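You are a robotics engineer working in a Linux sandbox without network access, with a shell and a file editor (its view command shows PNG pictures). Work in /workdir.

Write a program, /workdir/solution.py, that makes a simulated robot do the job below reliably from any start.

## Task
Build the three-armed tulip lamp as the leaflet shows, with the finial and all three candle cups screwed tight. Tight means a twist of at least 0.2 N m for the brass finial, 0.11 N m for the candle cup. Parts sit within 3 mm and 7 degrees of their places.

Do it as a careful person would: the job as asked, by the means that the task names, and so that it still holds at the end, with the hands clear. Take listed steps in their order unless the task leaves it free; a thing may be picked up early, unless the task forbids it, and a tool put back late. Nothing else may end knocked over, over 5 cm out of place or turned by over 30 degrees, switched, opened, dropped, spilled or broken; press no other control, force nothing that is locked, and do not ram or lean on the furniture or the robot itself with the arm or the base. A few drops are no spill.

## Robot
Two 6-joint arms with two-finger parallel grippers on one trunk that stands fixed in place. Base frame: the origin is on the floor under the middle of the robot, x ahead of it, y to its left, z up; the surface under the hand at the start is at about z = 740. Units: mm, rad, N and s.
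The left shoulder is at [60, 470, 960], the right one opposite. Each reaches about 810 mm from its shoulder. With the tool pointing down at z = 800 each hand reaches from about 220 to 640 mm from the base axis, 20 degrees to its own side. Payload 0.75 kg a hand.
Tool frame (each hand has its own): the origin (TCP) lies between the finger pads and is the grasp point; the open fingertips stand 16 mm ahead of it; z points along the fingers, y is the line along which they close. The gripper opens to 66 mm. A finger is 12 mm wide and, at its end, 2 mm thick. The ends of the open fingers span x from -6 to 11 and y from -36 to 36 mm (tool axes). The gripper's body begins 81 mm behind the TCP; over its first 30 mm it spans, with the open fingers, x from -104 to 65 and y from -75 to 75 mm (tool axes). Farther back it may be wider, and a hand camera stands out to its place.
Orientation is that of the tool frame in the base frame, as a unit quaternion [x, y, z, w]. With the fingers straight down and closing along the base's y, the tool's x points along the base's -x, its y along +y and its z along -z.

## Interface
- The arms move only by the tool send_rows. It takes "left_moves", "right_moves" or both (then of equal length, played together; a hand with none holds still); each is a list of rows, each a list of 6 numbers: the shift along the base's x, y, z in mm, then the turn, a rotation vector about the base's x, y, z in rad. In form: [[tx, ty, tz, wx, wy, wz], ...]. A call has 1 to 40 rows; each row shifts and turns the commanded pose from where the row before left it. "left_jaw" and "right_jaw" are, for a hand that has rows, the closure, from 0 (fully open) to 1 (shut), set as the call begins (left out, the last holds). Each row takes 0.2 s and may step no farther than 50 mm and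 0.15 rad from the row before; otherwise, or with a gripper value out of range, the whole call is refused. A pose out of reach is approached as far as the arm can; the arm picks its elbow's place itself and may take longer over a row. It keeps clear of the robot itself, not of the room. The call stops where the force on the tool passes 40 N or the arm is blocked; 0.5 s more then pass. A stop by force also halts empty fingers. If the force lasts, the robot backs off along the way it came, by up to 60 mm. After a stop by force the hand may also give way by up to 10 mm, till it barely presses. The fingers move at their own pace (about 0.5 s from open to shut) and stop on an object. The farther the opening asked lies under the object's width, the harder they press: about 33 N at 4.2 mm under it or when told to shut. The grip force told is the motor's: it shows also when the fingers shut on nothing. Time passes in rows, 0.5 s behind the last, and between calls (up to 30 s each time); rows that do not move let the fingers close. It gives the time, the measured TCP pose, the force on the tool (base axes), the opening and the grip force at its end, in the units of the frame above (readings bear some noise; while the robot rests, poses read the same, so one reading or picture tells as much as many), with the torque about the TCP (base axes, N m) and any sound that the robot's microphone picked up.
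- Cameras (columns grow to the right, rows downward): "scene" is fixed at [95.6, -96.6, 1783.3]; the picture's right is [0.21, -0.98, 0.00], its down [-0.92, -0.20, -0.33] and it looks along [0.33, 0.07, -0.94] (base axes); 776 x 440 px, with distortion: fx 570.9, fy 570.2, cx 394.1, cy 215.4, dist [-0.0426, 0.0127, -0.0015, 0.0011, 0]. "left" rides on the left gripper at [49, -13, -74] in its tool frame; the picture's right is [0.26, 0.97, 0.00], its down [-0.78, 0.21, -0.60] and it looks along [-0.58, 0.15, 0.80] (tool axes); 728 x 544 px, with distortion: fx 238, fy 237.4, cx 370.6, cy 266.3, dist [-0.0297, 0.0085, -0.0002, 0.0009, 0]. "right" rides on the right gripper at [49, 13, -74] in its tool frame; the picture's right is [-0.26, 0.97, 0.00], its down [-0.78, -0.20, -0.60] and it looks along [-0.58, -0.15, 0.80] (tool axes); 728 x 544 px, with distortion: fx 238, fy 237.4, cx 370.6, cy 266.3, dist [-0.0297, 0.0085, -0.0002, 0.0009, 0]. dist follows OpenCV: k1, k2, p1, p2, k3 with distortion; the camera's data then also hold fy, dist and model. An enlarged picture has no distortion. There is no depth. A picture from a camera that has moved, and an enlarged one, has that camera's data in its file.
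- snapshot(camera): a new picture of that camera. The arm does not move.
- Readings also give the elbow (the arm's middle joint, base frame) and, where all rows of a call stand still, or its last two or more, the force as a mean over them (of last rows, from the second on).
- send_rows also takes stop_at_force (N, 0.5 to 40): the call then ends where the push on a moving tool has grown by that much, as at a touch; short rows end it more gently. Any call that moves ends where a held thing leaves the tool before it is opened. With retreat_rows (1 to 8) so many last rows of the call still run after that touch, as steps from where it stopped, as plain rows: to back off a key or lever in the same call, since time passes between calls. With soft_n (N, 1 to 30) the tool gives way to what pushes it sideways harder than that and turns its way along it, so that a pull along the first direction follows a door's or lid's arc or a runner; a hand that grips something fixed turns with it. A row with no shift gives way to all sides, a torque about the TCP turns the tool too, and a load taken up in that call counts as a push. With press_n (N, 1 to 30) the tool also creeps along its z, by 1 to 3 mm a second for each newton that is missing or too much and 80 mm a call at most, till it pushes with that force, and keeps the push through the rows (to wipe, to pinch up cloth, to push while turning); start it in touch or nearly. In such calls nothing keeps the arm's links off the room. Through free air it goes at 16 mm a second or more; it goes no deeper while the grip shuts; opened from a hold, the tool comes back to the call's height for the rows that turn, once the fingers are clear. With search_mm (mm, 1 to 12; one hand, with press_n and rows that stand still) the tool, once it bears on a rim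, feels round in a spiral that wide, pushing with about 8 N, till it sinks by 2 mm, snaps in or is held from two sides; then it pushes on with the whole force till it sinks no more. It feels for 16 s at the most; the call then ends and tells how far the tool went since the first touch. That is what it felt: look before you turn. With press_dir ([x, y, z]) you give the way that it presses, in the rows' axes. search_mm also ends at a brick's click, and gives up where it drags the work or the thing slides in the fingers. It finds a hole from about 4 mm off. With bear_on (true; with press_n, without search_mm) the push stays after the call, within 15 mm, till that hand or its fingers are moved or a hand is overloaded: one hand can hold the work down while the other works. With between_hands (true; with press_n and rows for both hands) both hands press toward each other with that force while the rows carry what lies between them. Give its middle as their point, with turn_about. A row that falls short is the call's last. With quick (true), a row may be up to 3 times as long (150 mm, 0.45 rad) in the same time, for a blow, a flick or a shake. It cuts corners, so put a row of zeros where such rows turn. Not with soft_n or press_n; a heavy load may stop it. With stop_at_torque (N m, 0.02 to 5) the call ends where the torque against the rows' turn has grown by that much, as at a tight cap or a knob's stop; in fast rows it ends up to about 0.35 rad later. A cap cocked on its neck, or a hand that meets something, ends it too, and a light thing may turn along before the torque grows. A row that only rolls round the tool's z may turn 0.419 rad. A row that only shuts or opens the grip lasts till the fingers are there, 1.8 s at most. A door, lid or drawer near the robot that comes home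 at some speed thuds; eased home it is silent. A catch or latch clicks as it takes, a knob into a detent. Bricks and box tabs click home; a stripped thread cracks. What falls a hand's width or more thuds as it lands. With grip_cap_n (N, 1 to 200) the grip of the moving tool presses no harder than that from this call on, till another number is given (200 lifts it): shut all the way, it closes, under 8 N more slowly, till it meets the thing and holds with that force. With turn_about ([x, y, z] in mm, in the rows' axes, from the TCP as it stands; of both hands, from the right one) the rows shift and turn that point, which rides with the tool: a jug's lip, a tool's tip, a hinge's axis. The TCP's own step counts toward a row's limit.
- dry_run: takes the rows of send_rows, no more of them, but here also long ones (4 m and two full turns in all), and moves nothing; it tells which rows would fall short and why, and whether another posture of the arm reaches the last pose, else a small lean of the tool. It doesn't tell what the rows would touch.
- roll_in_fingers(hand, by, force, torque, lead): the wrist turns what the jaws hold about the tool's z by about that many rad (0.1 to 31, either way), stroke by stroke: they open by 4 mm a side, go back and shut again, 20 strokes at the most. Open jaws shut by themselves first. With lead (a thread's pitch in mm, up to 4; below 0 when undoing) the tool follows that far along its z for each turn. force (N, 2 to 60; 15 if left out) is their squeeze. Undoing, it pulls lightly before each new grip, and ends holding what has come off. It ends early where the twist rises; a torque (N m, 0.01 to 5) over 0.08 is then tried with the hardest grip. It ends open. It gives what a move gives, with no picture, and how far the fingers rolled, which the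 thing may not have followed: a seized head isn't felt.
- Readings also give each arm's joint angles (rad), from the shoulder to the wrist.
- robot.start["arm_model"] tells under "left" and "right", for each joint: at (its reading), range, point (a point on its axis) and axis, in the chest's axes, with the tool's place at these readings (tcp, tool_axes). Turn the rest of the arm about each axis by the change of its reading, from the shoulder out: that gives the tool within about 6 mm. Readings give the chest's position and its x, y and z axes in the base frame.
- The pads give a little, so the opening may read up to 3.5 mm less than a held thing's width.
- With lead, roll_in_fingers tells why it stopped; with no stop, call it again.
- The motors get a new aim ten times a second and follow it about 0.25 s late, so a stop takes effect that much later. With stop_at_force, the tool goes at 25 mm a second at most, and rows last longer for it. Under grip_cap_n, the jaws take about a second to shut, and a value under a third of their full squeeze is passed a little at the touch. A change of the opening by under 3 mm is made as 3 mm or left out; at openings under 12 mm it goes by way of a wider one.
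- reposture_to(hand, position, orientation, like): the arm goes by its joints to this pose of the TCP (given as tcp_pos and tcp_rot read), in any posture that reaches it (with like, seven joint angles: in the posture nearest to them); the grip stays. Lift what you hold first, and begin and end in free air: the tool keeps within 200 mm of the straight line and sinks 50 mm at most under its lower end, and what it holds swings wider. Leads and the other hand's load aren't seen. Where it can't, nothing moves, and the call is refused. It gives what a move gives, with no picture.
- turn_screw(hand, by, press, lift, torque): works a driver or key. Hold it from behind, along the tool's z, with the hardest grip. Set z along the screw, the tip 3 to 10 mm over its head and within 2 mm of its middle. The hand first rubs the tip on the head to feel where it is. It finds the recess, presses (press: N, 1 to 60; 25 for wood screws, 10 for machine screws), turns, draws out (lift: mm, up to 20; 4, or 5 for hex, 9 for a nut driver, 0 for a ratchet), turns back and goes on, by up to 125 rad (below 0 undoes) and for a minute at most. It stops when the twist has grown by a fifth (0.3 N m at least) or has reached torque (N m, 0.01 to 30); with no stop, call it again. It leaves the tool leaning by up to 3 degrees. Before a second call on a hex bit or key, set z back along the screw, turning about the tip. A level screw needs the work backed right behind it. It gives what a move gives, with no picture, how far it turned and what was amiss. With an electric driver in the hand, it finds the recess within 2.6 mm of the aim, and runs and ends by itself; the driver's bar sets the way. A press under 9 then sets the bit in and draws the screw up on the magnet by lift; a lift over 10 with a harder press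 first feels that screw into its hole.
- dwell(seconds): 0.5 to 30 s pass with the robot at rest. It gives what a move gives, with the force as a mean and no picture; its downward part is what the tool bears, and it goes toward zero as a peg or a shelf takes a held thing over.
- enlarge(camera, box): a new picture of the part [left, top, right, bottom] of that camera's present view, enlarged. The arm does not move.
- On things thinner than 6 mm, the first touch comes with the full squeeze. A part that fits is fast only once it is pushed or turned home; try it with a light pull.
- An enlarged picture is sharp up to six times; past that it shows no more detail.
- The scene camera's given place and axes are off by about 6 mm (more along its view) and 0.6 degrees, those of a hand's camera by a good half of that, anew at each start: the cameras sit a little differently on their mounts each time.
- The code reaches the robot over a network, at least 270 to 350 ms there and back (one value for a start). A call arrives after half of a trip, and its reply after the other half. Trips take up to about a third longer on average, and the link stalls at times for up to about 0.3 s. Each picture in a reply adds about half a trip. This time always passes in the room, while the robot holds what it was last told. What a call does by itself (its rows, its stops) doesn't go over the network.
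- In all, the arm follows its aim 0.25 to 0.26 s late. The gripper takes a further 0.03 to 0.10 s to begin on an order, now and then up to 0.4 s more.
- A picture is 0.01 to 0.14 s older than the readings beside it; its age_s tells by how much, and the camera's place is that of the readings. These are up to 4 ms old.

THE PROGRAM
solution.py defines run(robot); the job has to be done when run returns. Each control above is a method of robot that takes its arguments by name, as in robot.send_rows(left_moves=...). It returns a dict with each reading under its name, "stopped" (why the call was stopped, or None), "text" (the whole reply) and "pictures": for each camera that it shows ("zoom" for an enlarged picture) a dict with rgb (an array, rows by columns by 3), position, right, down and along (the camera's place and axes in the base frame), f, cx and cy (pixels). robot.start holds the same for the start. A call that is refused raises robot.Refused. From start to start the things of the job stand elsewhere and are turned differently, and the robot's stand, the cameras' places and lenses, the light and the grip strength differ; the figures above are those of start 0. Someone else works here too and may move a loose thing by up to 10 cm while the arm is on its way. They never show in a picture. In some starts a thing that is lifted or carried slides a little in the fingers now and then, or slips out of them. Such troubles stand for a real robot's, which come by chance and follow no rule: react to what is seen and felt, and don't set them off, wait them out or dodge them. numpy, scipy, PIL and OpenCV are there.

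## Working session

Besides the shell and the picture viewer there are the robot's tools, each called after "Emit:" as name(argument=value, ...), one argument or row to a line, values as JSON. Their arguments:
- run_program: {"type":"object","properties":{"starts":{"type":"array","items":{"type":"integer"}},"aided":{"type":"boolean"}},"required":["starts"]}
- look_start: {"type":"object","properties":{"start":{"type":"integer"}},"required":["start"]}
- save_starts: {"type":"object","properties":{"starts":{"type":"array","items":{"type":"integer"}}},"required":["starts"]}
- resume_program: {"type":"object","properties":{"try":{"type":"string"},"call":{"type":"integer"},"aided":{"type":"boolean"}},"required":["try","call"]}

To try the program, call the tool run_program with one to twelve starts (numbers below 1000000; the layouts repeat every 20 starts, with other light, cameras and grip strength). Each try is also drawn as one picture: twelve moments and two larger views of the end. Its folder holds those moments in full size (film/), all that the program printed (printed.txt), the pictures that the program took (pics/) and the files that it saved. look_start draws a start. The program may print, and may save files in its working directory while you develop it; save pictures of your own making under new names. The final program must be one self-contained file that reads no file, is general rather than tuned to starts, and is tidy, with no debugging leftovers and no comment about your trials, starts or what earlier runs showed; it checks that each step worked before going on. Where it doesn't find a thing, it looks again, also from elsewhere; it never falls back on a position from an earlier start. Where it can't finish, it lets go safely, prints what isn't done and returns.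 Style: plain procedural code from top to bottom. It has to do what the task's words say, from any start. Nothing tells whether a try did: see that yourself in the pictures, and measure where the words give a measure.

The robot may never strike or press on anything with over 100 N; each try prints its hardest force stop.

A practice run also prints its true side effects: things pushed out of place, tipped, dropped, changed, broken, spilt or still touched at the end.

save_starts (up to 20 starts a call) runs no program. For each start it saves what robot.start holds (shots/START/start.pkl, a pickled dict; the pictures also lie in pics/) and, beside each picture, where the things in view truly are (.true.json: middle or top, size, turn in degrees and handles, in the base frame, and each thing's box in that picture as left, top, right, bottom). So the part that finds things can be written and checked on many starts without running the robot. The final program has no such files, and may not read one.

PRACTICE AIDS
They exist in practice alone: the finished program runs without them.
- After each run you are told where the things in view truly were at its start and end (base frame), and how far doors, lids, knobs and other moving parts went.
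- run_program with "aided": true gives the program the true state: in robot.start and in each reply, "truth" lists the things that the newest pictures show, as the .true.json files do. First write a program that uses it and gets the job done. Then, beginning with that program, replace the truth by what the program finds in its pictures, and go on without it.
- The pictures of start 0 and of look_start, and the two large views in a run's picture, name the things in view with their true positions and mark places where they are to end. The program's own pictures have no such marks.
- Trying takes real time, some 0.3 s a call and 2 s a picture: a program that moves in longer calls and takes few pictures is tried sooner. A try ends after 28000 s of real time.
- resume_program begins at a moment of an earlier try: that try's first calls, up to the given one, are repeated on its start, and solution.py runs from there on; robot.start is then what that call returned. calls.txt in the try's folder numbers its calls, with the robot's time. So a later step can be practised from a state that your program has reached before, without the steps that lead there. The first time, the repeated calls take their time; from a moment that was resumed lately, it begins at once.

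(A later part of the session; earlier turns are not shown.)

```bash
cd /workdir && sed -n 1,400p src/h_job.py
```

```text
# ---------------------------------------------------------------- looking round

# Where the hands look from: x, y (mirrored for the left hand), z, azimuth and tilt in degrees.
LOOKOUTS = [(360, -200, 960, 50, 0), (300, -330, 960, 0, 0), (480, -260, 990, 0, -10), (480, -460, 990, -20, -10),
            (300, -400, 960, 110, -10), (330, -480, 960, -40, 0), (330, -100, 960, 60, -10), (470, -150, 990, 20, -10),
            (280, -230, 960, -60, 0), (560, -350, 990, 20, 0), (270, -170, 960, 110, -10)]


def go_to_lookout(world, hand, k):
    x, y, z, yaw, tilt = LOOKOUTS[k]
    mirror = -np.sign(hand['points'][1, 1])
    T = pose((x, mirror * y, z), pointing_down(deg(mirror * yaw), deg(tilt)))
    points, hulls = obstacles(world), moving_hulls(hand)
    while clearance(hulls, T, points) < 25:
        T = raised(T, 20)
    if np.linalg.norm(miss_of(hand, T)) > 15:
        travel(world, hand, within_reach(hand, T, None)[0])


def look_round(world, hand, kinds=tuple(PARTS)):
    """Checks the known things against a whole picture, and looks in it for the missing ones."""
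    view = photograph(world, hand)
    review(world, hand, view)
    search(world, hand, view, kinds)


def survey(world, side, kinds, least=0):
    """Looks from one place after the other until no part of these kinds is missing."""
    hand = take_turn(world, side)
    for k in range(len(LOOKOUTS)):
        if k >= least and not any(missing(world, kind) for kind in kinds):
            break
        try:
            go_to_lookout(world, hand, k)
        except Trouble:
            continue
        look_round(world, hand, kinds)


def find_all(world):
    """Looks for all missing parts, first with the hand on whose side they belong."""
    for choice, side in product((0, 1), world['hands']):
        kinds = [kind for kind in PARTS if missing(world, kind) and sides_for(kind)[choice] == side]
        if kinds:
            survey(world, side, kinds)


# ---------------------------------------------------------------- picking up and putting down

def clear_above(T, thing, gap):
    """The pose T, raised till the fingertips are that far over the top of a thing."""
    return raised(T, cloud_of(thing)[:, 2].max() - lowest(gripper_hulls(66), T) + gap)


def shut_on(hand, kind, grip, squeeze):
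    relax(hand)
    set_jaw(hand, 0, squeeze)
    if not -3.5 - 0.06 * grip['width'] < hand['width'] - grip['width'] < 3:
        raise Trouble(f'the fingers have not closed on the {kind}')
    hand['grip'] = grip


def gripping(hand):
    return hand['width'] > 0.7 * hand['grip']['width'] - 2


def check_grip(world, hand):
    """Finds how the held part lies in the fingers now; it may have slid."""
    held, pad = hand['held'], hand['grip']['pad']
    if not gripping(hand):
        raise Trouble(f"the {held['kind']} has slipped out of the fingers")
    loosen(world, [held], (0.1, 0.05, 0.2, 0.001, 0.003, 0.001), pad)
    for margin, spread, least in ((10, (2, 0.3, 4, 0.03, 0.1, 0.02), 0.3), (30, (5, 0.5, 8, 0.1, 0.3, 0.05), 0.4)):
        view = photograph(world, hand, carry(tool_pose(hand), cloud_of(held)), margin)
        if observe_moved(world, hand, view, held, [held], spread, pad, least):
            break


def reach_for(world, hand, thing, grip, goal=None, rise=0.0):
    """Takes a close look at a thing and shuts the fingers on it in that grip, or in another that suits its goal."""
    kind = thing['kind']
    set_jaw(hand, 66)
    travel(world, hand, vantage(world, hand, clear_above(thing['pose'] @ grip['pose'], thing, 22), [thing]))
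    look_round(world, hand)
    if not known(world, thing) or not observe(world, hand, photograph(world, hand, cloud_of(thing)), thing, 0.3):
        raise Trouble(f'the {kind} is no longer where it was')
    set_jaw(hand, opening(grip))
    T = thing['pose'] @ grip['pose']
    if np.isinf(awkwardness(hand, T, 40, moving_hulls(hand), obstacles(world, [thing]))) or not permitted(hand, T):
        grip = choose_grip(world, hand, thing, goal, rise)
        if grip is None:
            raise Trouble(f'the {kind} cannot be taken as planned')
        set_jaw(hand, opening(grip))
        T = thing['pose'] @ grip['pose']
    T = raised(T, max(TABLE + 1 - lowest(moving_hulls(hand), T), 0))
    travel(world, hand, clear_above(T, thing, 14))
    if opening(grip) < grip['width'] + 11.5:
        close_in(hand, clear_above(T, thing, 3), 1.5, grip['pad'])
    elif -miss_of(hand, T)[2] > 30:
        move(hand, raised(T, 22), 8)
    close_in(hand, T, 1.0, grip['pad'])
    shut_on(hand, kind, grip, PARTS[kind]['squeeze'])


def pick_up(world, hand, thing, grip, goal, rise):
    """Grips a loose thing, which counts as held from now on."""
    reach_for(world, hand, thing, grip, goal, rise)
    grip, in_hand = hand['grip'], inv(tool_pose(hand)) @ thing['pose']
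    in_hand[1, 3] -= carry(in_hand @ grip['pose'], grip['pad'])[1]
    if in_rack(thing):
        thing['state'] = 'rack'
    else:
        forget(world, thing)
    hand['held'] = enter(world, thing['kind'], 'held', in_hand, np.zeros(6))
    loosen(world, [hand['held']], (0.5, 0.25, 0.6, 0.006, 0.008, 0.015), grip['pad'])
    check_grip(world, hand)


def lift(world, hand):
    """Draws the held part up off the table or out of its rack."""
    T = tool_pose(hand)
    for height in (10, 20, 32):
        move(hand, raised(T, height), 6, free=False)
        if -miss_of(hand, T)[2] < height - 16:
            move(hand, T, 6, free=False)
            raise Trouble(f"the {hand['held']['kind']} is stuck")
    check_grip(world, hand)


def lower(hand, T, entry, end, push):
    """Lowers the tool in short steps over the pose T till it is down to end or held up. The soft arm presses with
    a few newtons before it counts as held up, and harder, by push, once it is well below the entry."""
    height = -miss_of(hand, T)[2]
    while True:
        height -= 5.5
        move(hand, raised(T, height), 4, free=False)
        reached = -miss_of(hand, T)[2]
        firm = push if end + 1 < reached < entry - 5 else 4
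        if reached > height + firm or hand['load'] > 10 + firm or reached < end - 4:
            return reached


def draw_off(hand, thing):
    """Opens the fingers and draws them off a part."""
    set_jaw(hand, opening(hand['grip']))
    move(hand, within_reach(hand, clear_above(tool_pose(hand), thing, 14), hand['q'])[0], 10)
    set_jaw(hand, 66)


def part_with(world, hand, state, T, spread, base=None):
    """The held part counts from now on as standing at the pose T."""
    held, hand['held'] = hand['held'], None
    forget(world, held)
    return enter(world, held['kind'], state, T, spread, base)


def leave_standing(world, hand, goal):
    """Lets go of the held part, which rests at about the goal, and looks where it is."""
    kind = hand['held']['kind']
    relax(hand)
    T = pose(np.r_[(tool_pose(hand) @ hand['held']['pose'])[:2, 3], goal[2, 3]], goal[:3, :3])
    for rack in things_of(world, 'rack'):
        if np.linalg.norm(rack['pose'][:3, 3] - T[:3, 3]) < 10:
            forget(world, rack)
    thing = part_with(world, hand, 'loose', T, (2.5, 2.5, *loose_spread(kind, T)[2:]))
    draw_off(hand, thing)
    if fallen(T):
        return look_closer(world, thing)
    travel(world, hand, vantage(world, hand, raised(tool_pose(hand), 15), [thing]))
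    if not observe(world, hand, photograph(world, hand, cloud_of(thing)), thing):
        forget(world, thing)
        raise Trouble(f'the {kind} has not stayed where it was put')
    return thing


def in_the_way(world, kind, xy, margin=0.0):
    """Whether a loose part would be hit there by the foot on its way, or be out of reach under the lamp's arms."""
    site = np.array(world['site'][:2])
    way = [at for foot in things_of(world, 'loose', 'foot') for at in np.linspace(foot['pose'][:2, 3], site, 20)]
    return np.linalg.norm(np.array(way + [site]) - xy, axis=1).min() < PARTS['foot']['radius'] + PARTS[kind]['radius'] + 10 + margin or \
        kind in ('pan', 'cup', 'candle', 'shade') and np.linalg.norm(xy - site) < 155 + margin


def free_spots(world, hand, kind, near):
    """A few places on the table with room all round, in easy reach of this hand and of that which is to fit the part.
    Their x axis points away from this hand's shoulder."""
    points, shoulder, fitter = obstacles(world)[:, :2], hand['points'][1, :2], world['hands'][PARTS[kind]['side']]['points'][1, :2]
    options = []
    for xy in map(np.array, product(np.arange(250, 540, 15), np.arange(*world['span'], 15))):
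        reach = np.linalg.norm(xy - shoulder)
        if reach > 260 and not in_the_way(world, kind, xy, 20):
            room = np.linalg.norm(points - xy, axis=1).min() - PARTS[kind]['radius']
            far = np.linalg.norm(xy - fitter)
            strain = 0.3 * max(reach - 460, 0) + max(0.3 * (far - 520), far - 590, 0) + 0.03 * np.linalg.norm(xy - near[:2])
            options += [(min(room, 90) - strain, *xy, np.arctan2(*(xy - shoulder)[::-1]))] * bool(room > 15)
    spots = []
    for _, x, y, bearing in sorted(options, reverse=True):
        if len(spots) < 4 and all(np.linalg.norm(spot[:2, 3] - (x, y)) > 70 for spot in spots):
            spots.append(upright(x, y, 0, bearing))
    return spots


def resting_places(world, hand, kind, near):
    """The poses in which a part may be put down, the most upright first. An arm stands only in its rack, either way round."""
    spots = free_spots(world, hand, kind, near)
    if kind != 'arm':
        return [spot @ resting(kind, R) for R in [np.eye(3)] + PARTS[kind]['falls'] for spot in spots]
    slots = [rack['pose'] for rack in things_of(world, 'rack', kind) if not rack.get('missed') and vacant(world, kind, rack['pose'])]
    return [slot @ upright(0, 0, 0, yaw) for yaw in (0, np.pi) for slot in slots] + \
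        [spot @ upright(0, 0, 0, yaw) @ resting(kind, R) for spot in spots for yaw in deg(np.arange(0, 360, 30)) for R in PARTS[kind]['falls']]


def put_down(world, hand, places):
    """Lowers the held part to the first of these places that it can be brought to, and lets go of it."""
    held = hand['held']
    spin, goal = next(((spin, goal) for goal in places if (spin := best_spin(world, hand, goal, 45)) is not None), (None, None))
    if goal is None:
        raise Trouble(f"there is no place to put the {held['kind']} down")
    travel(world, hand, raised(goal @ spin @ inv(held['pose']), 42))
    check_grip(world, hand)
    T = goal @ spin @ inv(held['pose'])
    close_in(hand, raised(T, 22), 1.0, hand['grip']['pad'])
    if lower(hand, T, 19, 0, 4) > 10:
        for rack in things_of(world, 'rack', held['kind']):
            rack['missed'] = rack.get('missed') or np.linalg.norm(rack['pose'][:3, 3] - goal[:3, 3]) < 10
        raise Trouble(f"the {held['kind']} does not come to rest")
    return leave_standing(world, hand, goal @ spin)


def look_closer(world, thing):
    """Makes sure from close by how a fallen part lies, and which way round; gives it as it is known then."""
    kind, middle = thing['kind'], middle_of(thing)
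    hand = take_turn(world, min(world['hands'], key=lambda side: np.linalg.norm(middle - world['hands'][side]['points'][1])))
    travel(world, hand, viewpoint(world, hand, thing))
    view, way = photograph(world, hand), unit(carry(inv(camera_pose(hand)), middle))
    forget(world, thing)
    candidates = [(1, kind, upright(*middle, yaw) @ pose(-middle) @ thing['pose']) for yaw in (0, np.pi)]
    found = confirm(world, hand, view, candidates + [guess for stance in stances(world, kind) for guess in guesses(world, hand, view, kind, stance, way)])
    if found is None:
        raise Trouble(f'the {kind} is no longer where it was')
    found['tries'] = thing.get('tries', 0)
    return found


def rearrange(world, thing, seat=None):
    """Moves a loose part to a free place within reach, with either hand, and rights it as far as one move can; None if
    that can't be done. An arm that stays on its side is laid so that it can be taken to its seat, or else by the other hand."""
    kind, hands, T = thing['kind'], world['hands'], thing['pose']
    for hand in hands.values():
        park(world, hand)
    options = [(hands[side], goal) for side in sides_for(kind) if np.linalg.norm(middle_of(thing) - hands[side]['points'][1]) < 830
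               for goal in resting_places(world, hands[side], kind, middle_of(thing))
               if lean_of(goal) < 0.4 + fallen(T) * max(lean_of(T), 1.5) and (kind != 'arm' or goal[2, 1] * T[2, 1] > -0.5)]
    options.sort(key=lambda option: round(lean_of(option[1]), 1))
    for aim, (hand, goal) in product([seat, None] if kind == 'arm' else [None], options):
        takers = [other for other in hands.values() if aim is not None or other is not hand]
        if kind == 'arm' and fallen(goal) and not any(choose_grip(world, other, dict(thing, pose=goal), aim, 60) for other in takers):
            continue
        grip = choose_grip(world, hand, thing, goal, 50)
        if grip:
            pick_up(world, take_turn(world, hand['side']), thing, grip, goal, 50)
            lift(world, hand)
            return put_down(world, hand, [goal] + resting_places(world, hand, kind, goal[:3, 3]))
    return None


def make_room(world, thing):
    """Moves the nearest loose part away from one that no hand can get at, and gives the latter."""
    gaps = [(np.linalg.norm(middle_of(other) - middle_of(thing)), other) for other in things_of(world, 'loose')
            if other is not thing and other['kind'] != 'arm']
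    for gap, other in sorted(gaps, key=lambda option: option[0]):
        if gap < 150 and rearrange(world, other):
            return look_closer(world, thing) if fallen(thing['pose']) else thing
    raise Trouble(f"there is no way to take the {thing['kind']}")


# ---------------------------------------------------------------- building

# In the leaflet's order: the part that carries a part, its seat there, the parts that show where that is, and its play.
SEATS = {'bead': ('foot', (0, 0, 60), ('foot',), (0.4, 0.4, 0.2, 0.002, 0.002, 0.001)),
         'hub': ('foot', (0, 0, 88), ('foot', 'bead'), (0.4, 0.4, 0.2, 0.003, 0.003, 0.04)),
         'finial': ('foot', (0, 0, 120), ('hub', 'foot'), (0.2, 0.2, 0.4, 0.002, 0.002, 0.001)),
         'arm': ('hub', (24, 0, 20), ('hub',), (0.5, 0.5, 0.3, 0.015, 0.015, 0.025)),
         'pan': ('arm', (71, 0, 21), ('arm',), (0.4, 0.4, 0.3, 0.004, 0.004, 0.001)),
         'cup': ('arm', (71, 0, 24), ('pan', 'arm'), (0.2, 0.2, 0.4, 0.003, 0.003, 0.001)),
         'candle': ('cup', (0, 0, 16), ('cup', 'pan'), (0.5, 0.5, 1.0, 0.02, 0.02, 0.001)),
         'shade': ('cup', (0, 0, 16), ('cup', 'pan', 'candle'), (0.8, 0.8, 0.5, 0.01, 0.01, 0.001))}


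def built(world, kind, branch=0):
    """The part of this kind on that branch of the lamp, or on its stem; None if there is none yet."""
    return next((thing for thing in things_of(world, 'built', kind) if PARTS[kind]['count'] == 1 or thing['branch'] == branch), None)


def seat_of(world, kind, branch):
    base, at = SEATS[kind][:2]
    return built(world, base, branch)['pose'] @ upright(0, 0, 0, branch * deg(120) if kind == 'arm' else 0) @ pose(at)


def seated(world, kind, branch, T):
    """The pose in its seat that a part takes from the pose T nearby."""
    seat, period = seat_of(world, kind, branch), PARTS[kind]['period'] or 0.001
    return seat @ upright(0, 0, 0, period * np.rint(yaw_of(inv(seat) @ T) / period))


def marks_of(world, kind, branch):
    return [built(world, mark, branch) for mark in SEATS[kind][2]]


def with_riders(world, thing):
    """A part of the lamp and, if it is an arm, all that it carries."""
    riders = [built(world, kind, thing['branch']) for kind in ('pan', 'cup', 'candle', 'shade') if thing['kind'] == 'arm']
    return [thing] + [rider for rider in riders if rider]


def off_seat(world, kind, branch, T):
    """How far the pose T is beside and above a seat."""
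    x, y, z = (inv(seat_of(world, kind, branch)) @ T)[:3, 3]
    return np.hypot(x, y), z


def open_places(world):
    """The places of the lamp that are not finished, in the leaflet's order."""
    return [(kind, branch) for kind in PARTS for branch in range(PARTS[kind]['count'])
            if not (built(world, kind, branch) or {}).get('sound')]


def look_at_lamp(world, hand, marks, fresh=None, least=0.3):
    """Takes a close look at these parts of the lamp, which may have been nudged as a whole, and at a fresh part,
    which may not sit where it should. Tells whether any of the marks is seen, and whether the fresh part is."""
    points = np.vstack([cloud_of(thing) for thing in marks + [fresh] * bool(fresh)])
    view = photograph(world, hand, points[points[:, 2] > min(points[:, 2].max() - 75, marks[0]['pose'][2, 3] + 60)])
    seen, lamp, axis = False, things_of(world, 'built'), built(world, 'foot')['pose'][:3, 3]
    for thing in marks:
        if seen:
            observe(world, hand, view, thing)
        else:
            seen = any(observe_moved(world, hand, view, thing, lamp, (2.5, 2.5, 0, 0, 0, spin), axis)
                       for spin in [0.04] + [0.45] * (thing['kind'] == 'hub'))
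    if fresh is None:
        return seen, False
    return seen, observe_moved(world, hand, view, fresh, with_riders(world, fresh), (0.7, 0.7, 4, 0.05, 0.05, 0.02), fresh['pose'][:3, 3], least)


def inspect(world, hand, thing, least=0.3):
    """Looks at a part of the lamp and notes whether it sits in its place; tells whether it is seen at all."""
    kind, branch = thing['kind'], thing['branch']
    marks = marks_of(world, kind, branch)
    for near in [True] * bool(np.linalg.norm(middle_of(thing) - tool_pose(hand)[:3, 3]) < 100) + [False]:
        travel(world, hand, vantage(world, hand, raised(tool_pose(hand), 5), [thing]) if near else viewpoint(world, hand, thing, marks[:1]))
        if look_at_lamp(world, hand, marks, thing, least)[1]:
            beside, above = off_seat(world, kind, branch, thing['pose'])
            thing['sound'] = beside < 2.5 and above < 2 and thing.get('tight', not PARTS[kind]['thread'])
            return True
    return False


def find_lamp(world, hand):
    """Finds the lamp again after it may have been pushed or turned, and checks that its arms are still home."""
    foot, hub, arms, lamp = built(world, 'foot'), built(world, 'hub'), things_of(world, 'built', 'arm'), things_of(world, 'built')
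    travel(world, hand, viewpoint(world, hand, hub or foot))
    view = photograph(world, hand)
    for shift in (12, 45):
        if observe_moved(world, hand, view, foot, lamp, (shift, shift, 0, 0, 0, 0.05), foot['pose'][:3, 3]):
            break
    if hub:
        observe_moved(world, hand, view, hub, lamp, (0, 0, 0, 0, 0, 0.2 if arms else 0.45), foot['pose'][:3, 3])
    for arm in arms:
        inspect(world, hand, arm)


def press_in(world, hand, branch, T):
    """Lowers the held part toward its seat, at which the tool has the pose T; tells whether it can be left there."""
    kind, part = hand['held']['kind'], PARTS[hand['held']['kind']]
    lower(hand, T, part['entry'], part['thread'], part['push'])
    check_grip(world, hand)
    beside, above = off_seat(world, kind, branch, tool_pose(hand) @ hand['held']['pose'])
    return beside < 5 and -6 < above < (0.6 * part['entry'] + 0.4 * part['thread'] if part['push'] > 5 or part['thread'] else 2.5)


def insert(world, hand, branch):
    """Brings the held part into its seat (a screw: onto the start of its thread, with the wrist wound back)."""
    held = hand['held']
    kind, part = held['kind'], PARTS[held['kind']]
    entry, marks = part['entry'], marks_of(world, kind, branch)
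    spin = best_spin(world, hand, seat_of(world, kind, branch), entry + 21, -2.4 if part['thread'] else None)
    if spin is None:
        raise Trouble(f'the {kind} is held so that it cannot be put in its place')
    for _ in range(5):
        travel(world, hand, vantage(world, hand, raised(seat_of(world, kind, branch) @ spin @ inv(held['pose']), entry + 22), marks))
        check_grip(world, hand)
        if not look_at_lamp(world, hand, marks)[0]:
            raise Trouble(f'the place for the {kind} is not seen')
        T = seat_of(world, kind, branch) @ spin @ inv(held['pose'])
        travel(world, hand, within_reach(hand, raised(T, entry + 24), None)[0])
        close_in(hand, raised(T, entry + 2.5), 0.8, carry(held['pose'], (0, 0, part['cloud'][:, 2].min())))
        if press_in(world, hand, branch, T):
            return
```

```bash
cd /workdir && sed -n 400,760p src/h_job.py
```

```text
            return
        move(hand, raised(T, entry + 12), 8, free=False)
    raise Trouble(f'the {kind} does not go into its place')


def leave_on_lamp(world, hand, branch):
    """Stops pressing; the held part now belongs to the lamp."""
    kind, at = hand['held']['kind'], tool_pose(hand) @ hand['held']['pose']
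    above = off_seat(world, kind, branch, at)[1]
    T = raised(seated(world, kind, branch, at), PARTS[kind]['thread'] or above * (above > 2.5))
    relax(hand)
    thing = part_with(world, hand, 'built', T, SEATS[kind][3], built(world, SEATS[kind][0], branch))
    thing['branch'] = branch
    loosen(world, things_of(world, 'built'), (0.5, 0.5, 0, 0, 0, 0.008), built(world, 'foot')['pose'][:3, 3])
    return thing


def screw_grip(hand, thing, wrist):
    """The pose in which the tool holds a screw from straight above, with the wrist's last joint at that angle."""
    T = thing['pose'] @ PARTS[thing['kind']]['grips'][0]['pose']
    T = T @ upright(0, 0, 0, yaw_of(inv(T) @ tool_pose(hand)) - hand['q'][5])
    q = joints_for(hand, T, hand['q'] * (1, 1, 1, 1, 1, 0))
    return T @ upright(0, 0, 0, wrist - (0 if q is None else q[5]))


def take_again(world, hand, thing, wrist, squeeze):
    """Opens the fingers, winds the wrist back to that angle and grips the screw anew."""
    kind, grip = thing['kind'], PARTS[thing['kind']]['grips'][0]
    off = difference(screw_grip(hand, thing, hand['q'][5]), tool_pose(hand))
    set_jaw(hand, opening(grip))
    if np.linalg.norm(off[:3]) < 15 and np.linalg.norm(off[3:5]) < 0.08:
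        move(hand, raised(tool_pose(hand), 8), 8, free=False)
        roll(hand, wrist - hand['q'][5], 2)
    else:
        back_off(world, hand)
        travel(world, hand, clear_above(screw_grip(hand, thing, wrist), thing, 10))
    if not any(look_at_lamp(world, hand, marks_of(world, kind, thing['branch']), thing)):
        raise Trouble(f'the {kind} is not where it was')
    T = screw_grip(hand, thing, hand['q'][5])
    close_in(hand, T, 1.8)
    shut_on(hand, kind, grip, squeeze)
    return T


def tighten(hand, T, needed):
    """Turns the gripped screw in small steps while bearing down on it, so that the lamp stays put;
    tells whether it took well more than the needed twist, beyond the wrist's own friction."""
    move(hand, raised(T, -10), 5, free=False)
    felt, wanted = [0.0, 0.0], needed + 0.085
    while len(felt) < 32 and np.mean(felt[-2:]) < wanted:
        roll(hand, 0.03 if felt[-1] < wanted else 0.005, 2)
        felt.append(hand['twist'] - 0.035)
    roll(hand, -felt[-1] / 10)
    relax(hand, 2)
    return np.mean(felt[-2:]) >= wanted or np.mean(sorted(felt)[-4:]) > needed + 0.045


def stroke(world, hand, thing, slowly):
    """Turns a screw with a light grip; tells whether it ran freely all the way."""
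    span = 1.9 if slowly else 2.7
    take_again(world, hand, thing, -span, 15 if slowly else 12)
    relax(hand, 4)
    start = hand['q'][5]
    ran = roll(hand, min(span - start, 2 * span), pace=0.1 if slowly else 0.4, stop_at_torque=0.07)
    thing['pose'] = raised(thing['pose'], -(hand['q'][5] - start) / (2 * np.pi))
    loosen(world, [thing], (0, 0, 0.3, 0, 0, 0), thing['pose'][:3, 3])
    return ran


def align_hub(world, hand, finial):
    """The hub is loose on the stem till the finial is tight. If it has turned too far, takes it by a socket and turns it back."""
    hub = built(world, 'hub')
    angle = wrap(world['site'][2] - yaw_of(hub['pose']), deg(120))
    if not -0.2 < angle < 0.3:
        draw_off(hand, finial)
        grip = choose_grip(world, hand, hub)
        if grip:
            reach_for(world, hand, hub, grip)
            for _ in range(4):
                hub['pose'] = hub['pose'] @ upright(0, 0, 0, angle / 4)
                move(hand, hub['pose'] @ hand['grip']['pose'], 6, free=False)
            relax(hand)
            draw_off(hand, hub)
            find_lamp(world, hand)


def screw(world, hand, thing):
    """Runs a part down its thread, stroke by stroke and the last ones slowly, and tightens it."""
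    kind = thing['kind']

    def height():
        return off_seat(world, kind, thing['branch'], thing['pose'])[1]
    for _ in range(18):
        if kind == 'finial' and height() < 2.5:
            align_hub(world, hand, thing)
        if not stroke(world, hand, thing, height() < 1.5) or height() < -1.2:
            T = take_again(world, hand, thing, -1.0, 200)
            if height() < 2.5 and tighten(hand, T, PARTS[kind]['tight']):
                thing['tight'] = True
                return
    raise Trouble(f'the {kind} does not get tight')


def press_home(world, hand, thing):
    """Grips a part that has stuck above its seat and pushes it down."""
    kind, grip = thing['kind'], choose_grip(world, hand, thing)
    if grip is None:
        raise Trouble(f'the {kind} cannot be reached to press it home')
    reach_for(world, hand, thing, grip)
    seat = seated(world, kind, thing['branch'], thing['pose'])
    lower(hand, seat @ hand['grip']['pose'], np.inf, 0, PARTS[kind]['push'])
    relax(hand)
    shift, stack = seat @ inv(thing['pose']), with_riders(world, thing)
    for other in stack:
        other['pose'] = shift @ other['pose']
    loosen(world, stack, SEATS[kind][3], seat[:3, 3])
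    draw_off(hand, thing)


def fetch(world, kind, seat):
    """Lifts a loose part of this kind for its seat, after moving it to a better place if need be; gives the hand.
    It takes first one that has not been tried yet, stands upright, is clear of the robot and near the seat."""
    loose, rise = things_of(world, 'loose', kind), PARTS[kind]['entry'] + 25
    if not loose:
        raise Trouble(f'no {kind} is found')
    thing = min(loose, key=lambda thing: (thing.get('tries', 0), fallen(thing['pose']), middle_of(thing)[0] < 240,
                                          np.linalg.norm(middle_of(thing) - seat[:3, 3])))
    thing['tries'] = thing.get('tries', 0) + 1
    if fallen(thing['pose']):
        thing = look_closer(world, thing)
    for _ in range(5):
        for side in sides_for(kind) if kind == 'arm' or not fallen(thing['pose']) else ():
            hand = take_turn(world, side)
            grip = choose_grip(world, hand, thing, seat, rise)
            if grip:
                pick_up(world, hand, thing, grip, seat, rise)
                lift(world, hand)
                return hand
        thing = rearrange(world, thing, seat) or make_room(world, thing)
    raise Trouble(f'the {kind} cannot be brought to the lamp')


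def mount(world, kind, branch):
    """Fits a part to the lamp, going on from wherever an earlier attempt has left it."""
    part, thing = PARTS[kind], built(world, kind, branch)
    hand = next((hand for hand in world['hands'].values() if hand['held']), None)
    fresh = thing is None
    if fresh:
        hand = take_turn(world, hand['side']) if hand else fetch(world, kind, seat_of(world, kind, branch))
        insert(world, hand, branch)
        thing = leave_on_lamp(world, hand, branch)
        if not part['thread'] or hand['side'] != part['side']:
            draw_off(hand, thing)
    if part['thread'] or not fresh:
        hand = take_turn(world, part['side'])
    for attempt in range(3):
        if part['thread'] and (attempt or not thing.get('tight')):
            screw(world, hand, thing)
            draw_off(hand, thing)
        elif attempt:
            press_home(world, hand, thing)
        if not inspect(world, hand, thing):
            if len(with_riders(world, thing)) == 1 and not thing.get('tight'):
                forget(world, thing)
            raise Trouble(f'the {kind} is not seen in its place')
        if thing['sound']:
            look_round(world, hand)
            if kind == 'cup':
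                inspect(world, hand, built(world, 'arm', branch))
            elif kind == 'finial' or not open_places(world):
                find_lamp(world, hand)
            return
    raise Trouble(f'the {kind} does not sit in its place')


def choose_site(world):
    """Where the lamp is to stand, and the direction of its first arm, so that both hands reach all its studs."""
    fixed = np.vstack([cloud_of(thing) for thing in things_of(world, 'loose', 'arm')] + [carry(T, P) for P, T in racks(world)])
    left, right = (world['hands'][side]['points'][1, :2] for side in ('left', 'right'))
    options = []
    for x, y, yaw in product((265, 280, 295), np.arange(-140, 20, 5), deg(np.arange(15, 100, 5))):
        around = yaw + deg([0, 120, 240])
        studs = (x, y) + 95 * np.c_[np.cos(around), np.sin(around)]
        far_left, far_right = (np.linalg.norm(studs - shoulder, axis=1).max() for shoulder in (left, right))
        cramped = np.linalg.norm(fixed[:, :2] - (x, y), axis=1).min() < PARTS['foot']['radius'] + 16
        options.append((cramped, far_left + 5 * max(far_right - 550, 0), (x, y, yaw)))
    return min(options)[2]


def take_stock(world):
    """Calibrates the hands' cameras, finds all parts and the leaflet, and chooses the lamp's site."""
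    for side in ('left', 'right'):
        hand, views = take_turn(world, side), []
        for k in (1, 0):
            go_to_lookout(world, hand, k)
            views.append(photograph(world, hand))
        find_mount(hand, views)
        survey(world, side, [kind for kind in PARTS if PARTS[kind]['side'] == side], 5)
        for k in (6, 0, 4, 7):
            if not world['leaflet']:
                go_to_lookout(world, hand, k)
                world['leaflet'] = find_leaflet(photograph(world, hand), camera_pose(hand))
    find_all(world)
    if missing(world, 'foot') or not racks(world):
        raise Trouble('the foot or the racks are not found')
    across = [middle_of(thing)[1] for thing in world['things']]
    world['span'], world['site'] = (min(across), max(across) + 10), choose_site(world)


def place_foot(world):
    """Clears the site and slides the heavy foot there, taking some of its weight."""
    if missing(world, 'foot'):
        raise Trouble('the foot is not found')
    for thing in things_of(world, 'loose'):
        if thing['kind'] != 'foot' and known(world, thing) and not in_rack(thing) and in_the_way(world, thing['kind'], middle_of(thing)[:2]):
            if not rearrange(world, thing):
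                raise Trouble(f"the {thing['kind']} cannot be moved out of the foot's way")
    hand, (x, y, yaw) = take_turn(world, 'right'), world['site']
    foot, goal = next(iter(things_of(world, 'loose', 'foot')), None), upright(x, y, TABLE, yaw)
    grip = foot and choose_grip(world, hand, foot, goal, 80)
    if not grip:
        raise Trouble('there is no way to take the foot')
    pick_up(world, hand, foot, grip, goal, 80)
    spin = best_spin(world, hand, goal, 60)
    if spin is None:
        raise Trouble('the foot is held so that it cannot be put in its place')
    slide_to(hand, goal @ spin @ inv(hand['held']['pose']))
    check_grip(world, hand)
    leave_standing(world, hand, goal).update(state='built', branch=0, sound=True)


def slide_to(hand, T):
    """Slides what the tool grips over the table, taking some of its weight."""
    move(hand, raised(tool_pose(hand), 7), 4, free=False)
    move(hand, raised(T, 7), 8, free=False)
    move(hand, T, 4, free=False)


def astray(world):
    """The shift that would bring the lamp back to its site."""
    return np.r_[world['site'][:2] - built(world, 'foot')['pose'][:2, 3], 0]


def shift_lamp(world):
    """Slides the lamp by its tight finial back to where both hands reach it."""
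    hand, finial = take_turn(world, 'right'), built(world, 'finial')
    world['shifts'] += 1
    T = take_again(world, hand, finial, 0, 200)
    slide_to(hand, pose(astray(world)) @ T)
    relax(hand)
    for thing in things_of(world, 'built'):
        thing['pose'] = pose(-miss_of(hand, T) * (1, 1, 0)) @ thing['pose']
    draw_off(hand, finial)
    find_lamp(world, hand)


def next_step(world):
    """Does the next step; of three like ones, that farthest from the hand, so that the others are not in its way."""
    kind, holding = open_places(world)[0][0], things_of(world, 'held')
    if world['site'] is None:
        take_stock(world)
    elif kind == 'foot':
        place_foot(world)
    elif kind in ('arm', 'pan', 'cup', 'candle') and world['shifts'] < 3 and np.linalg.norm(astray(world)) > 22 and not holding:
        shift_lamp(world)
    else:
        shoulder = world['hands'][PARTS[kind]['side']]['points'][1]
        branches = [branch for other, branch in open_places(world) if other == kind and not (holding and built(world, kind, branch))]
        mount(world, kind, max(branches, key=lambda k: np.linalg.norm(seat_of(world, kind, k)[:3, 3] - shoulder)))


# ---------------------------------------------------------------- when something has gone wrong

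def free_hand(world, hand, keep_arm=False):
    """Gets a hand clear of everything and has it put down what it still holds."""
    held = hand['held']
    if held:
        set_jaw(hand, 0, PARTS[held['kind']]['squeeze'])
        if not gripping(hand):
            forget(world, held)
            hand['held'] = None
        elif held['kind'] == 'foot':
            leave_standing(world, hand, resting('foot'))
    if not hand['held'] and hand['width'] < 63:
        relax(hand)
        set_jaw(hand, min(hand['width'] + 12, 66))
    back_off(world, hand)
    if not hand['held']:
        set_jaw(hand, 66)
    elif not (keep_arm and held['kind'] == 'arm'):
        kind, at = held['kind'], tool_pose(hand) @ held['pose']
        as_held = [spot @ resting(kind, at[:3, :3]) for spot in free_spots(world, hand, kind, at[:3, 3])]
        put_down(world, hand, resting_places(world, hand, kind, at[:3, 3]) + as_held)


def find_in_place(world, hand):
    """Looks whether the missing part that is next to be fitted has dropped into a seat."""
    kind = open_places(world)[0][0]
    for branch in range(PARTS[kind]['count']):
        if kind in SEATS and missing(world, kind) and not built(world, kind, branch):
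            T = raised(seat_of(world, kind, branch), PARTS[kind]['thread'])
            thing = enter(world, kind, 'built', T, SEATS[kind][3], built(world, SEATS[kind][0], branch))
            thing['branch'] = branch
            if not inspect(world, hand, thing, 0.45):
                forget(world, thing)


def recover(world, failures):
    """Frees the hands after a step that went wrong, and finds out where things are now."""
    hand = world['hands'][world['turn']]
    free_hand(world, hand, keep_arm=failures == 1)
    look_round(world, hand)
    if built(world, 'foot'):
        find_lamp(world, hand)
    if not hand['held']:
        find_all(world)
        if open_places(world):
            find_in_place(world, take_turn(world, sides_for(open_places(world)[0][0])[0]))


def withdraw(world):
    """Leaves the hands empty and clear of everything."""
    for hand in world['hands'].values():
        for _ in range(3):
            try:
                free_hand(world, hand)
                park(world, hand)
                break
            except (Trouble, hand['robot'].Refused) as trouble:
                print(trouble)


def build(world):
    """Does one step after the other; after a step that went wrong it finds out how things stand and goes on."""
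    failures, steps = 0, 0
    while open_places(world) and failures < 7 and steps < 70:
        steps += 1
        try:
            if failures:
                recover(world, failures)
            if open_places(world):
                next_step(world)
            failures = 0
        except (Trouble, world['hands']['left']['robot'].Refused) as trouble:
            print(f'{trouble}; looking again')
            failures += 1


def run(robot):
    world = new_world(robot)
    build(world)
    withdraw(world)
    left = [kind for kind, _ in open_places(world)]
    print('Not done: ' + ', '.join(left) if left else 'The lamp is built.')
```

```bash
cd /workdir && cat src/d_parts.py src/b_shapes.py
```

```text
# ---------------------------------------------------------------- the lamp's parts and the gripper

def corners(lo, hi):
    return np.array([(x, y, z) for x in (lo[0], hi[0]) for y in (lo[1], hi[1]) for z in (lo[2], hi[2])], float)


def foot_shape():
    body = lathe([(0, 0), (68, 0), (68, 4), (66, 7), (48, 12.6), (15, 25.5), (9.2, 36), (15, 45.5), (9, 53.7), (14, 58.5),
                  (14, 60), (4, 60), (4, 119), (3.88, 119.5), (3.88, 130), (3.05, 130.5), (3.05, 132), (0, 132)],
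                 rings=(1, 10, 16), gap=1.5)
    return joined((body, pose()), (shape([ring(65, 7.2, 2), ring(66.3, 7.2, 2)]), pose()))


def bead_shape():
    half = [(4.5, 1.5), (6, 0), (12, 0), (14.5, 3), (17, 6), (18.4, 9), (18.95, 12)]
    return lathe(half + [(19, 14)] + [(r, 28 - z) for r, z in half[::-1]] + half[:1], rings=(0, 1, 2, 12, 13, 14))


def hub_shape():
    lo, hi = (13.7, -6.75, 0), (34.4, 6.75, 20)
    socket = joined((block(lo, hi, 0.45), pose()), (hull(corners((9, -5, 0), (13.7, 5, 19.5))), pose()),
                    (shape(rectangle((16.7, -3.3), (31.4, 3.3), 20, 0.8) + rectangle(lo, hi, 19.7, 1.2)), pose()))
    body = lathe([(4.4, 0), (11, 0), (11, 32), (4.4, 32), (4.4, 0)], rings=(1, 2, 3))
    return joined((body, pose()), *[(socket, upright(0, 0, 0, deg(a))) for a in (0, 120, 240)])


def arm_shape():
    """The origin lies where the tenon meets the head; x points to the stud."""
    knots = np.array([(0.1, 10.7), (1.8, 14), (6.5, 22.5), (13, 25.3), (24.8, 21.4), (30.2, 10), (33, -1), (38.4, -9.8),
                      (51, -13), (67.7, -9.7), (70.9, 1), (70.8, 13)])
    length = np.r_[0, np.cumsum(np.linalg.norm(np.diff(knots, axis=0), axis=1))]
    curve = tube(CubicSpline(length, knots)(np.arange(0, length[-1], 1.2)), 4.7)
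    collar = lathe([(0, 14.2), (6, 14.2), (9, 17), (9, 21), (2.9, 21), (2.9, 31.8), (1.95, 33), (0, 33)], rings=(2, 3, 6))
    return joined((block((-6.2, -2, -19), (6.2, 2, 0), 1.2), pose()), (block((-9.8, -5.4, 0), (9.8, 5.4, 11.7), 2.6), pose()),
                  (curve, pose()), (collar, pose((71, 0, 0))))


def shade_pieces():
    wall = [(0, 0), (17.5, 0), (17.5, 20), (19.8, 27), (24.3, 35), (27.4, 43), (27.5, 52), (25.8, 62), (24.8, 72), (25, 82), (26.6, 91)]
    glass = dict(lathe(wall, rings=(1,), gap=1.6), solids=lathe(wall + [(29.5, 99), (0, 99)])['solids'])
    return [(glass, 'glass'), (shape([ring(28.7, 99.2), ring(27.75, 49.6, 3), ring(27.35, 55.5, 3)]), 'gilt')]


def grips(point, pad, width, cost=0.0, per_tilt=5.0, facings=(0,), tilts=(0, 10, -10, 20, -20, 30, 40), cants=(0,)):
    """Ways to hold a part by a point, where it is that wide, with the point pad of the tool.
    Each gives the tool's pose in the part's frame and how unwelcome it is."""
    ways = []
    for facing, tilt, cant in product(deg(facings), deg(tilts), deg(cants)):
        R = pointing_down(facing, tilt) @ turn((cant, 0, 0))
        ways.append(dict(pose=pose(point - R @ pad, R), pad=np.array(pad, float), width=width,
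                         cost=cost + per_tilt * abs(tilt) + 10 * abs(cant) + 0.5 * abs(facing)))
    return ways


def slanted(point, pad, width, facings=(0,)):
    """Grips from the side, for a part that has fallen over."""
    tilts = np.array([35, 40, 45, 50, 55, 60, 65, 75, 90, 105, 120, 125, 130, 135, 140, 145])
    return grips(point, pad, width, 25, 0, facings, np.r_[tilts, -tilts])


def part(pieces, count, side, ways, squeeze, entry, falls=(), push=5.0, period=0.0, thread=0.0, tight=0.0):
    """entry is the height over its seat at which a part first meets the lamp, and thread that at which its thread
    catches. falls are the turns in degrees by which it may fall over, push is how far the soft arm may be led past it
    to press it in, period the angle after which it looks the same (0 if it is round), and tight the twist it needs."""
    cloud = np.vstack([np.vstack([s['pairs'][:, :3], s['edges'][:, :3]]) for s, _ in pieces])
    cloud = cloud[np.isfinite(cloud).all(1)]
    cloud = cloud[np.unique(np.rint(cloud / 4), axis=0, return_index=True)[1]]
    middle = (cloud.min(0) + cloud.max(0)) / 2 * ((1, 0, 1) if period > np.pi else (0, 0, 1))
    return dict(items=[(s, material, pose()) for s, material in pieces], material=pieces[0][1], cloud=cloud, middle=middle,
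                radius=np.linalg.norm((cloud - middle)[:, :2], axis=1).max(), count=count, side=side,
                grips=sorted(ways, key=lambda way: way['cost']), squeeze=squeeze, entry=entry,
                falls=[turn(deg(fall)) for fall in falls], push=push, period=period, thread=thread, tight=tight)


def leans(*angles):
    return [(0, -angle, 0) for angle in angles]


FINIAL = dict(lathe([(0, 0), (9, 0), (9, 13), (6, 17), (11.9, 22.3), (11.9, 33.5), (2.05, 48), (0, 48)], rings=(1, 2, 6)), rough=0.4)
PAN = lathe([(3.4, 0), (16, 0), (27, 4), (27, 12), (24, 12), (24, 5.6), (13, 3), (3.4, 3), (3.4, 0)], rings=(1, 2, 3, 4, 5, 7))
CUP = lathe([(0, 0), (11, 0), (8.5, 9), (19, 13), (19, 16), (14, 16), (14, 36), (13, 38), (11.9, 38), (10.7, 37), (10.7, 16), (0, 16)],
            rings=(1, 3, 4, 5, 7, 8))
CANDLE = lathe([(0, 0), (8.5, 0), (10, 2), (10, 67.8), (8, 70), (0.7, 70), (0.7, 77.5), (0, 77.5)], rings=(3, 4))
GRIPS = {
    'foot': grips((0, 0, 74), (3, 0, 8), 8),
    'bead': grips((0, 0, 14), (3, 0, 8), 38) + slanted((0, 0, 14), (3.5, 0, 10), 38),
    'hub': grips((26, 0, 12), (3.5, 0, 7), 13.5, facings=(0, 180)) + slanted((27, 0, 12), (3.5, 0, 9), 13.5, (0, 180)),
    'finial': grips((0, 0, 28), (0, 0, 7), 24, per_tilt=15) + slanted((0, 0, 28), (3.5, 0, 10), 24),
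    'arm': grips((3, 0, 7), (3.5, 0, 11.5), 10.5, facings=(0, 180))
    + grips((8, 0, 21), (3.5, 0, 11), 9.4, 14, facings=(0, 180), cants=(0, 10, -10, 20, -20))
    + slanted((31.5, 0, 4), (3.5, 0, 12.5), 9.4, (90, -90)),
    'pan': grips((0, 0, 8.5), (3.5, 0, 11), 54) + slanted((0, 0, 6), (3.5, 0, 13), 54),
    'cup': grips((0, 0, 30), (0, 0, 7), 28, per_tilt=15) + slanted((0, 0, 30), (3.5, 0, 10), 28) + slanted((0, 0, 14.5), (3.5, 0, 9), 38),
    'candle': grips((0, 0, 50), (3, 0, 5), 20) + slanted((0, 0, 42), (3.5, 0, 11), 20),
    'shade': grips((0, 0, 99), (3, 0, 0), 57) + slanted((0, 0, 47), (3, 0, 6), 55),
}
PARTS = {
    'foot': part([(foot_shape(), 'brass')], 1, 'right', GRIPS['foot'], 200, 0),
    'bead': part([(bead_shape(), 'turquoise')], 1, 'right', GRIPS['bead'], 25, 72, leans(90)),
    'hub': part([(hub_shape(), 'brass')], 1, 'right', GRIPS['hub'], 200, 44, leans(90, 135, 180), push=10, period=deg(120)),
    'finial': part([(FINIAL, 'brass')], 1, 'right', GRIPS['finial'], 25, 12, leans(86), thread=7, tight=0.2),
    'arm': part([(arm_shape(), 'brass')], 3, 'left', GRIPS['arm'], 200, 19, [(83, 0, 0), (-83, 0, 0)], push=18, period=deg(360)),
    'pan': part([(PAN, 'copper')], 3, 'left', GRIPS['pan'], 20, 12, leans(80, 180)),
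    'cup': part([(CUP, 'brass')], 3, 'right', GRIPS['cup'], 25, 9, leans(58, 104, 180), thread=3, tight=0.11),
    'candle': part([(CANDLE, 'wax')], 3, 'left', GRIPS['candle'], 15, 22, leans(90), push=8),
    'shade': part(shade_pieces(), 3, 'right', GRIPS['shade'], 15, 77, leans(89, 180)),
}
# The wooden racks, in the frame of a part that stands in them, and that frame's height.
RACKS = {'arm': (776.0, [corners((-11, -8, -26), (11, 8, -0.5)), corners((-15, -28, -36), (15, 28, -26))]),
         'candle': (745.0, [corners((-17, -17, -5), (17, 17, 17))])}
GRIPPER_BODY = [corners((-35, -75, -130), (35, 75, -81)), corners((-104, -32, -140), (65, 32, -81)),
                corners((35, -28, -95), (66, 28, -66)), corners((-40, -40, -230), (40, 40, -130))]


def finger_corners(width):
    """For each finger the corners of its tip, its waist and its root."""
    tip = [(-1.4, -0.1, 16), (8.85, -0.1, 16), (8.85, 0.8, 16), (-1.4, 0.8, 16)]
    waist = [(-15.5, 3.67, -25), (17, 3.67, -25), (17, 18.5, -25), (-15.5, 18.5, -25)]
    root = [(x, y, z) for x, z in ((-23, -52), (26, -52), (-16, -72), (20, -72)) for y in (6, 28)]
    return [[(np.array(P) + (0, width / 2, 0)) * (1, side, 1) for P in (tip, waist, root)] for side in (1, -1)]


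def finger_items(width, T=np.eye(4)):
    items = []
    for tip, waist, root in finger_corners(width):
        edges = [line(tip[0], waist[0]), line(tip[2], waist[2]), line(tip[0], tip[1], 0.5)]
        items.append((shape(edges, solids=hull(np.r_[tip, waist])['solids'] + hull(np.r_[waist, root])['solids']), 'black', T))
    return items


@lru_cache
def gripper_hulls(*widths):
    """The convex pieces of the gripper, as it opens from one width to the other: corners and face planes."""
    fingers = np.concatenate([[np.r_[tip, waist] for tip, waist, _ in finger_corners(width)] for width in widths], 1)
    roots = np.concatenate([[np.r_[waist, root] for _, waist, root in finger_corners(width)] for width in widths], 1)
    return [(P, np.unique(ConvexHull(P).equations.round(4), axis=0)) for P in (*GRIPPER_BODY, *fingers, *roots)]

# ---------------------------------------------------------------- shapes
# A shape holds sharp edges (point, direction), pairs of neighbouring surface points
# with their normals (the outline passes between them) and solids that hide things.

def shape(edges=(), skins=(), solids=()):
    pairs = []
    for X, N in skins:
        grid = np.concatenate([X, N], -1)
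        pairs.append(np.concatenate([grid[1:], grid[:-1]], -1).reshape(-1, 12))
        pairs.append(np.concatenate([grid[:, 1:], grid[:, :-1]], -1).reshape(-1, 12))
    return dict(edges=np.vstack([np.zeros((0, 6)), *edges]),
                pairs=np.vstack([np.zeros((0, 12)), *pairs]), solids=list(solids))


def joined(*pieces):
    """One shape out of (shape, pose) pieces."""
    edges, pairs, solids = [], [], []
    for s, T in pieces:
        for rows, out in ((s['edges'], edges), (s['pairs'], pairs)):
            v = rows.reshape(-1, 2, 3) @ T[:3, :3].T
            v[:, 0] += T[:3, 3]
            out.append(v.reshape(rows.shape))
        solids += [(T @ S, lo, hi, depth) for S, lo, hi, depth in s['solids']]
    return dict(edges=np.vstack(edges), pairs=np.vstack(pairs), solids=solids)


def line(a, b, gap=1.2):
    a, b = np.array(a, float), np.array(b, float)
    n = max(1, int(np.linalg.norm(b - a) / gap))
    X = a + (b - a) * ((np.arange(n) + 0.5) / n)[:, None]
    return np.c_[X, np.tile(unit(b - a), (n, 1))]


def ring(r, z, gap=1.2):
    a = np.linspace(0, 2 * np.pi, int(np.clip(2 * np.pi * r / gap, 16, 160)), endpoint=False)
    return np.c_[r * np.cos(a), r * np.sin(a), z + 0 * a, -np.sin(a), np.cos(a), 0 * a]


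def depth_map(mask, corner, cell):
    """A function that tells how deep points (a, b) lie within a drawn figure."""
    depth = (ndimage.distance_transform_edt(mask) * cell - cell / 2).astype(np.float32)

    def depth_at(a, b):
        i = np.clip(np.rint((b - corner[1]) / cell).astype(int), 0, depth.shape[0] - 1)
        j = np.clip(np.rint((a - corner[0]) / cell).astype(int), 0, depth.shape[1] - 1)
        return depth[i, j]
    return depth_at


def lathe(profile, rings=(), gap=1.2):
    """A turned solid. The (r, z) profile runs counterclockwise; rings lists its crisp corners."""
    P = np.array(profile, float)
    along = np.diff(P, axis=0)
    normal = unit(np.c_[along[:, 1], -along[:, 0]])
    rows = []
    for i, n in enumerate(normal):
        count = max(1, int(np.linalg.norm(along[i]) / gap))
        rows += [np.r_[P[i] + along[i] * (k + 0.5) / count, n] for k in range(count)]
        if i + 1 < len(normal) and i + 1 not in rings and n[0] * normal[i + 1, 1] > n[1] * normal[i + 1, 0]:
            rows += [np.r_[P[i + 1], n], np.r_[P[i + 1], normal[i + 1]]]
        else:
            rows.append(np.full(4, np.nan))
    r, z, nr, nz = np.array(rows).T[:, :, None]
    a = np.linspace(0, 2 * np.pi, 73)
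    skin = (np.stack([r * np.cos(a), r * np.sin(a), z + 0 * a], -1),
            np.stack([nr * np.cos(a), nr * np.sin(a), nz + 0 * a], -1))
    cell, (r1, z1), z0 = 0.125, P.max(0), P[:, 1].min()
    corner = np.array([-2.0, z0 - 1])
    mask = np.zeros((int((z1 - z0 + 2) / cell), int((r1 + 3) / cell)), np.uint8)
    figure = np.where(P == [0, np.inf], -2, P)
    cv2.fillPoly(mask, [np.rint((figure - corner) / cell).astype(np.int32)], 1)
    depth_at = depth_map(mask, corner, cell)
    solid = (pose(), (-r1, -r1, z0), (r1, r1, z1), lambda X: depth_at(np.hypot(X[..., 0], X[..., 1]), X[..., 2]))
    return shape([ring(*P[i], gap) for i in rings], [skin], [solid])


def rectangle(lo, hi, z, inset=0.0):
    """The four sides of a level rectangle, short of its corners by inset."""
    (x0, y0), (x1, y1) = lo[:2], hi[:2]
    return [line((x0 + inset, y, z), (x1 - inset, y, z)) for y in (y0, y1)] + \
           [line((x, y0 + inset, z), (x, y1 - inset, z)) for x in (x0, x1)]


def block(lo, hi, radius):
    """A box with rounded edges."""
    lo, hi = np.array(lo, float), np.array(hi, float)
    middle, half = (lo + hi) / 2, (hi - lo) / 2 - radius
    skins = []
    for i in range(3):
        j, k = (i + 1) % 3, (i + 2) % 3
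        for a0 in np.arange(4) * np.pi / 2:
            a = a0 + np.linspace(0, np.pi / 2, 5)
            t = np.linspace(-half[i], half[i], max(2, int(2 * half[i] / 1.2)))
            X, N = np.zeros((2, len(t), 5, 3))
            N[..., j], N[..., k] = np.cos(a), np.sin(a)
            X[..., i] = t[:, None]
            X[..., j], X[..., k] = np.sign(np.cos(a[2])) * half[j], np.sign(np.sin(a[2])) * half[k]
            skins.append((middle + X + radius * N, N))

    def depth(X):
        return radius - np.linalg.norm(np.maximum(abs(X - middle) - half, 0), axis=-1)
    return shape(skins=skins, solids=[(pose(), lo, hi, depth)])


def tube(path, radius):
    """A round tube along a path of (x, z) points."""
    P = np.array(path, float)
    along = unit(np.gradient(P, axis=0))
    a = np.linspace(0, 2 * np.pi, 25)
    N = np.stack([-along[:, 1:] * np.cos(a), np.sin(a) + 0 * along[:, 1:], along[:, :1] * np.cos(a)], -1)
    X = np.c_[P[:, 0], 0 * P[:, 0], P[:, 1]][:, None] + radius * N
    cell, corner, far = 0.125, P.min(0) - radius - 1, P.max(0) + radius + 1
    mask = np.ones(((far - corner) / cell).astype(int)[::-1], np.uint8)
    cv2.polylines(mask, [np.rint((P - corner) / cell).astype(np.int32)], False, 0)
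    away = depth_map(mask, corner, cell)
    solid = (pose(), (corner[0], -radius, corner[1]), (far[0], radius, far[1]),
             lambda X: radius - np.hypot(away(X[..., 0], X[..., 2]), X[..., 1]))
    return shape(skins=[(X, N)], solids=[solid])


def hull(points):
    """A convex solid that only hides things."""
    points = np.array(points, float)
    planes = np.unique(ConvexHull(points).equations.round(5), axis=0)
    return shape(solids=[(pose(), points.min(0), points.max(0), lambda X: -(X @ planes[:, :3].T + planes[:, 3]).max(-1))])


def blocked(X, way, solids, start, end, sink):
    """Which of the lines from X along way, between start and end, sink that deep into a solid."""
    out = np.zeros(len(X), bool)
    for S, lo, hi, depth in solids:
        P, W = (X - S[:3, 3]) @ S[:3, :3], way @ S[:3, :3] + 1e-9
        t0, t1 = (np.array(lo) - P) / W, (np.array(hi) - P) / W
        near, far = np.maximum(np.minimum(t0, t1).max(1), start), np.minimum(np.maximum(t0, t1).min(1), end)
        test = np.flatnonzero((far > near) & ~out)
        if len(test):
            length = (far - near)[test, None]
            t = near[test, None] + length * np.linspace(0, 1, int(np.clip(length.max(), 4, 70))) ** 1.4
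            out[test] = depth(P[test, None] + t[..., None] * W[test, None]).max(1) > sink
    return out


def outline(model, eye, others=()):
    """The visible edge points of a shape, the direction across the edge at each,
    and whether the shape ends there in that direction."""
    A, B = model['pairs'][:, :6], model['pairs'][:, 6:]
    a, b = (np.einsum('ij,ij->i', P[:, 3:], eye - P[:, :3]) for P in (A, B))
    k = np.flatnonzero(a * b < 0)
    rim = A[k] + (B[k] - A[k]) * (a[k] / (a[k] - b[k]))[:, None]
    rim = rim[np.unique(np.rint(rim[:, :3] / 0.7), axis=0, return_index=True)[1]]
    edges = model['edges']
    across = np.cross(edges[:, 3:], unit(eye - edges[:, :3]))
    clear = np.linalg.norm(across, axis=1) > 0.25
    X = np.vstack([rim[:, :3], edges[clear, :3]])
    N = unit(np.vstack([rim[:, 3:], across[clear]]))
    way = unit(eye - X)
    seen = ~blocked(X, way, list(others) + model['solids'], 0.3, np.linalg.norm(eye - X, axis=1), 0.22)
    X, N, way = X[seen], N[seen], way[seen]
    ahead, behind = (blocked(X + side * N, way, model['solids'], -150, 4, 0) for side in (0.8, -0.8))
    return X, np.where((ahead & ~behind)[:, None], -N, N), ahead != behind
```

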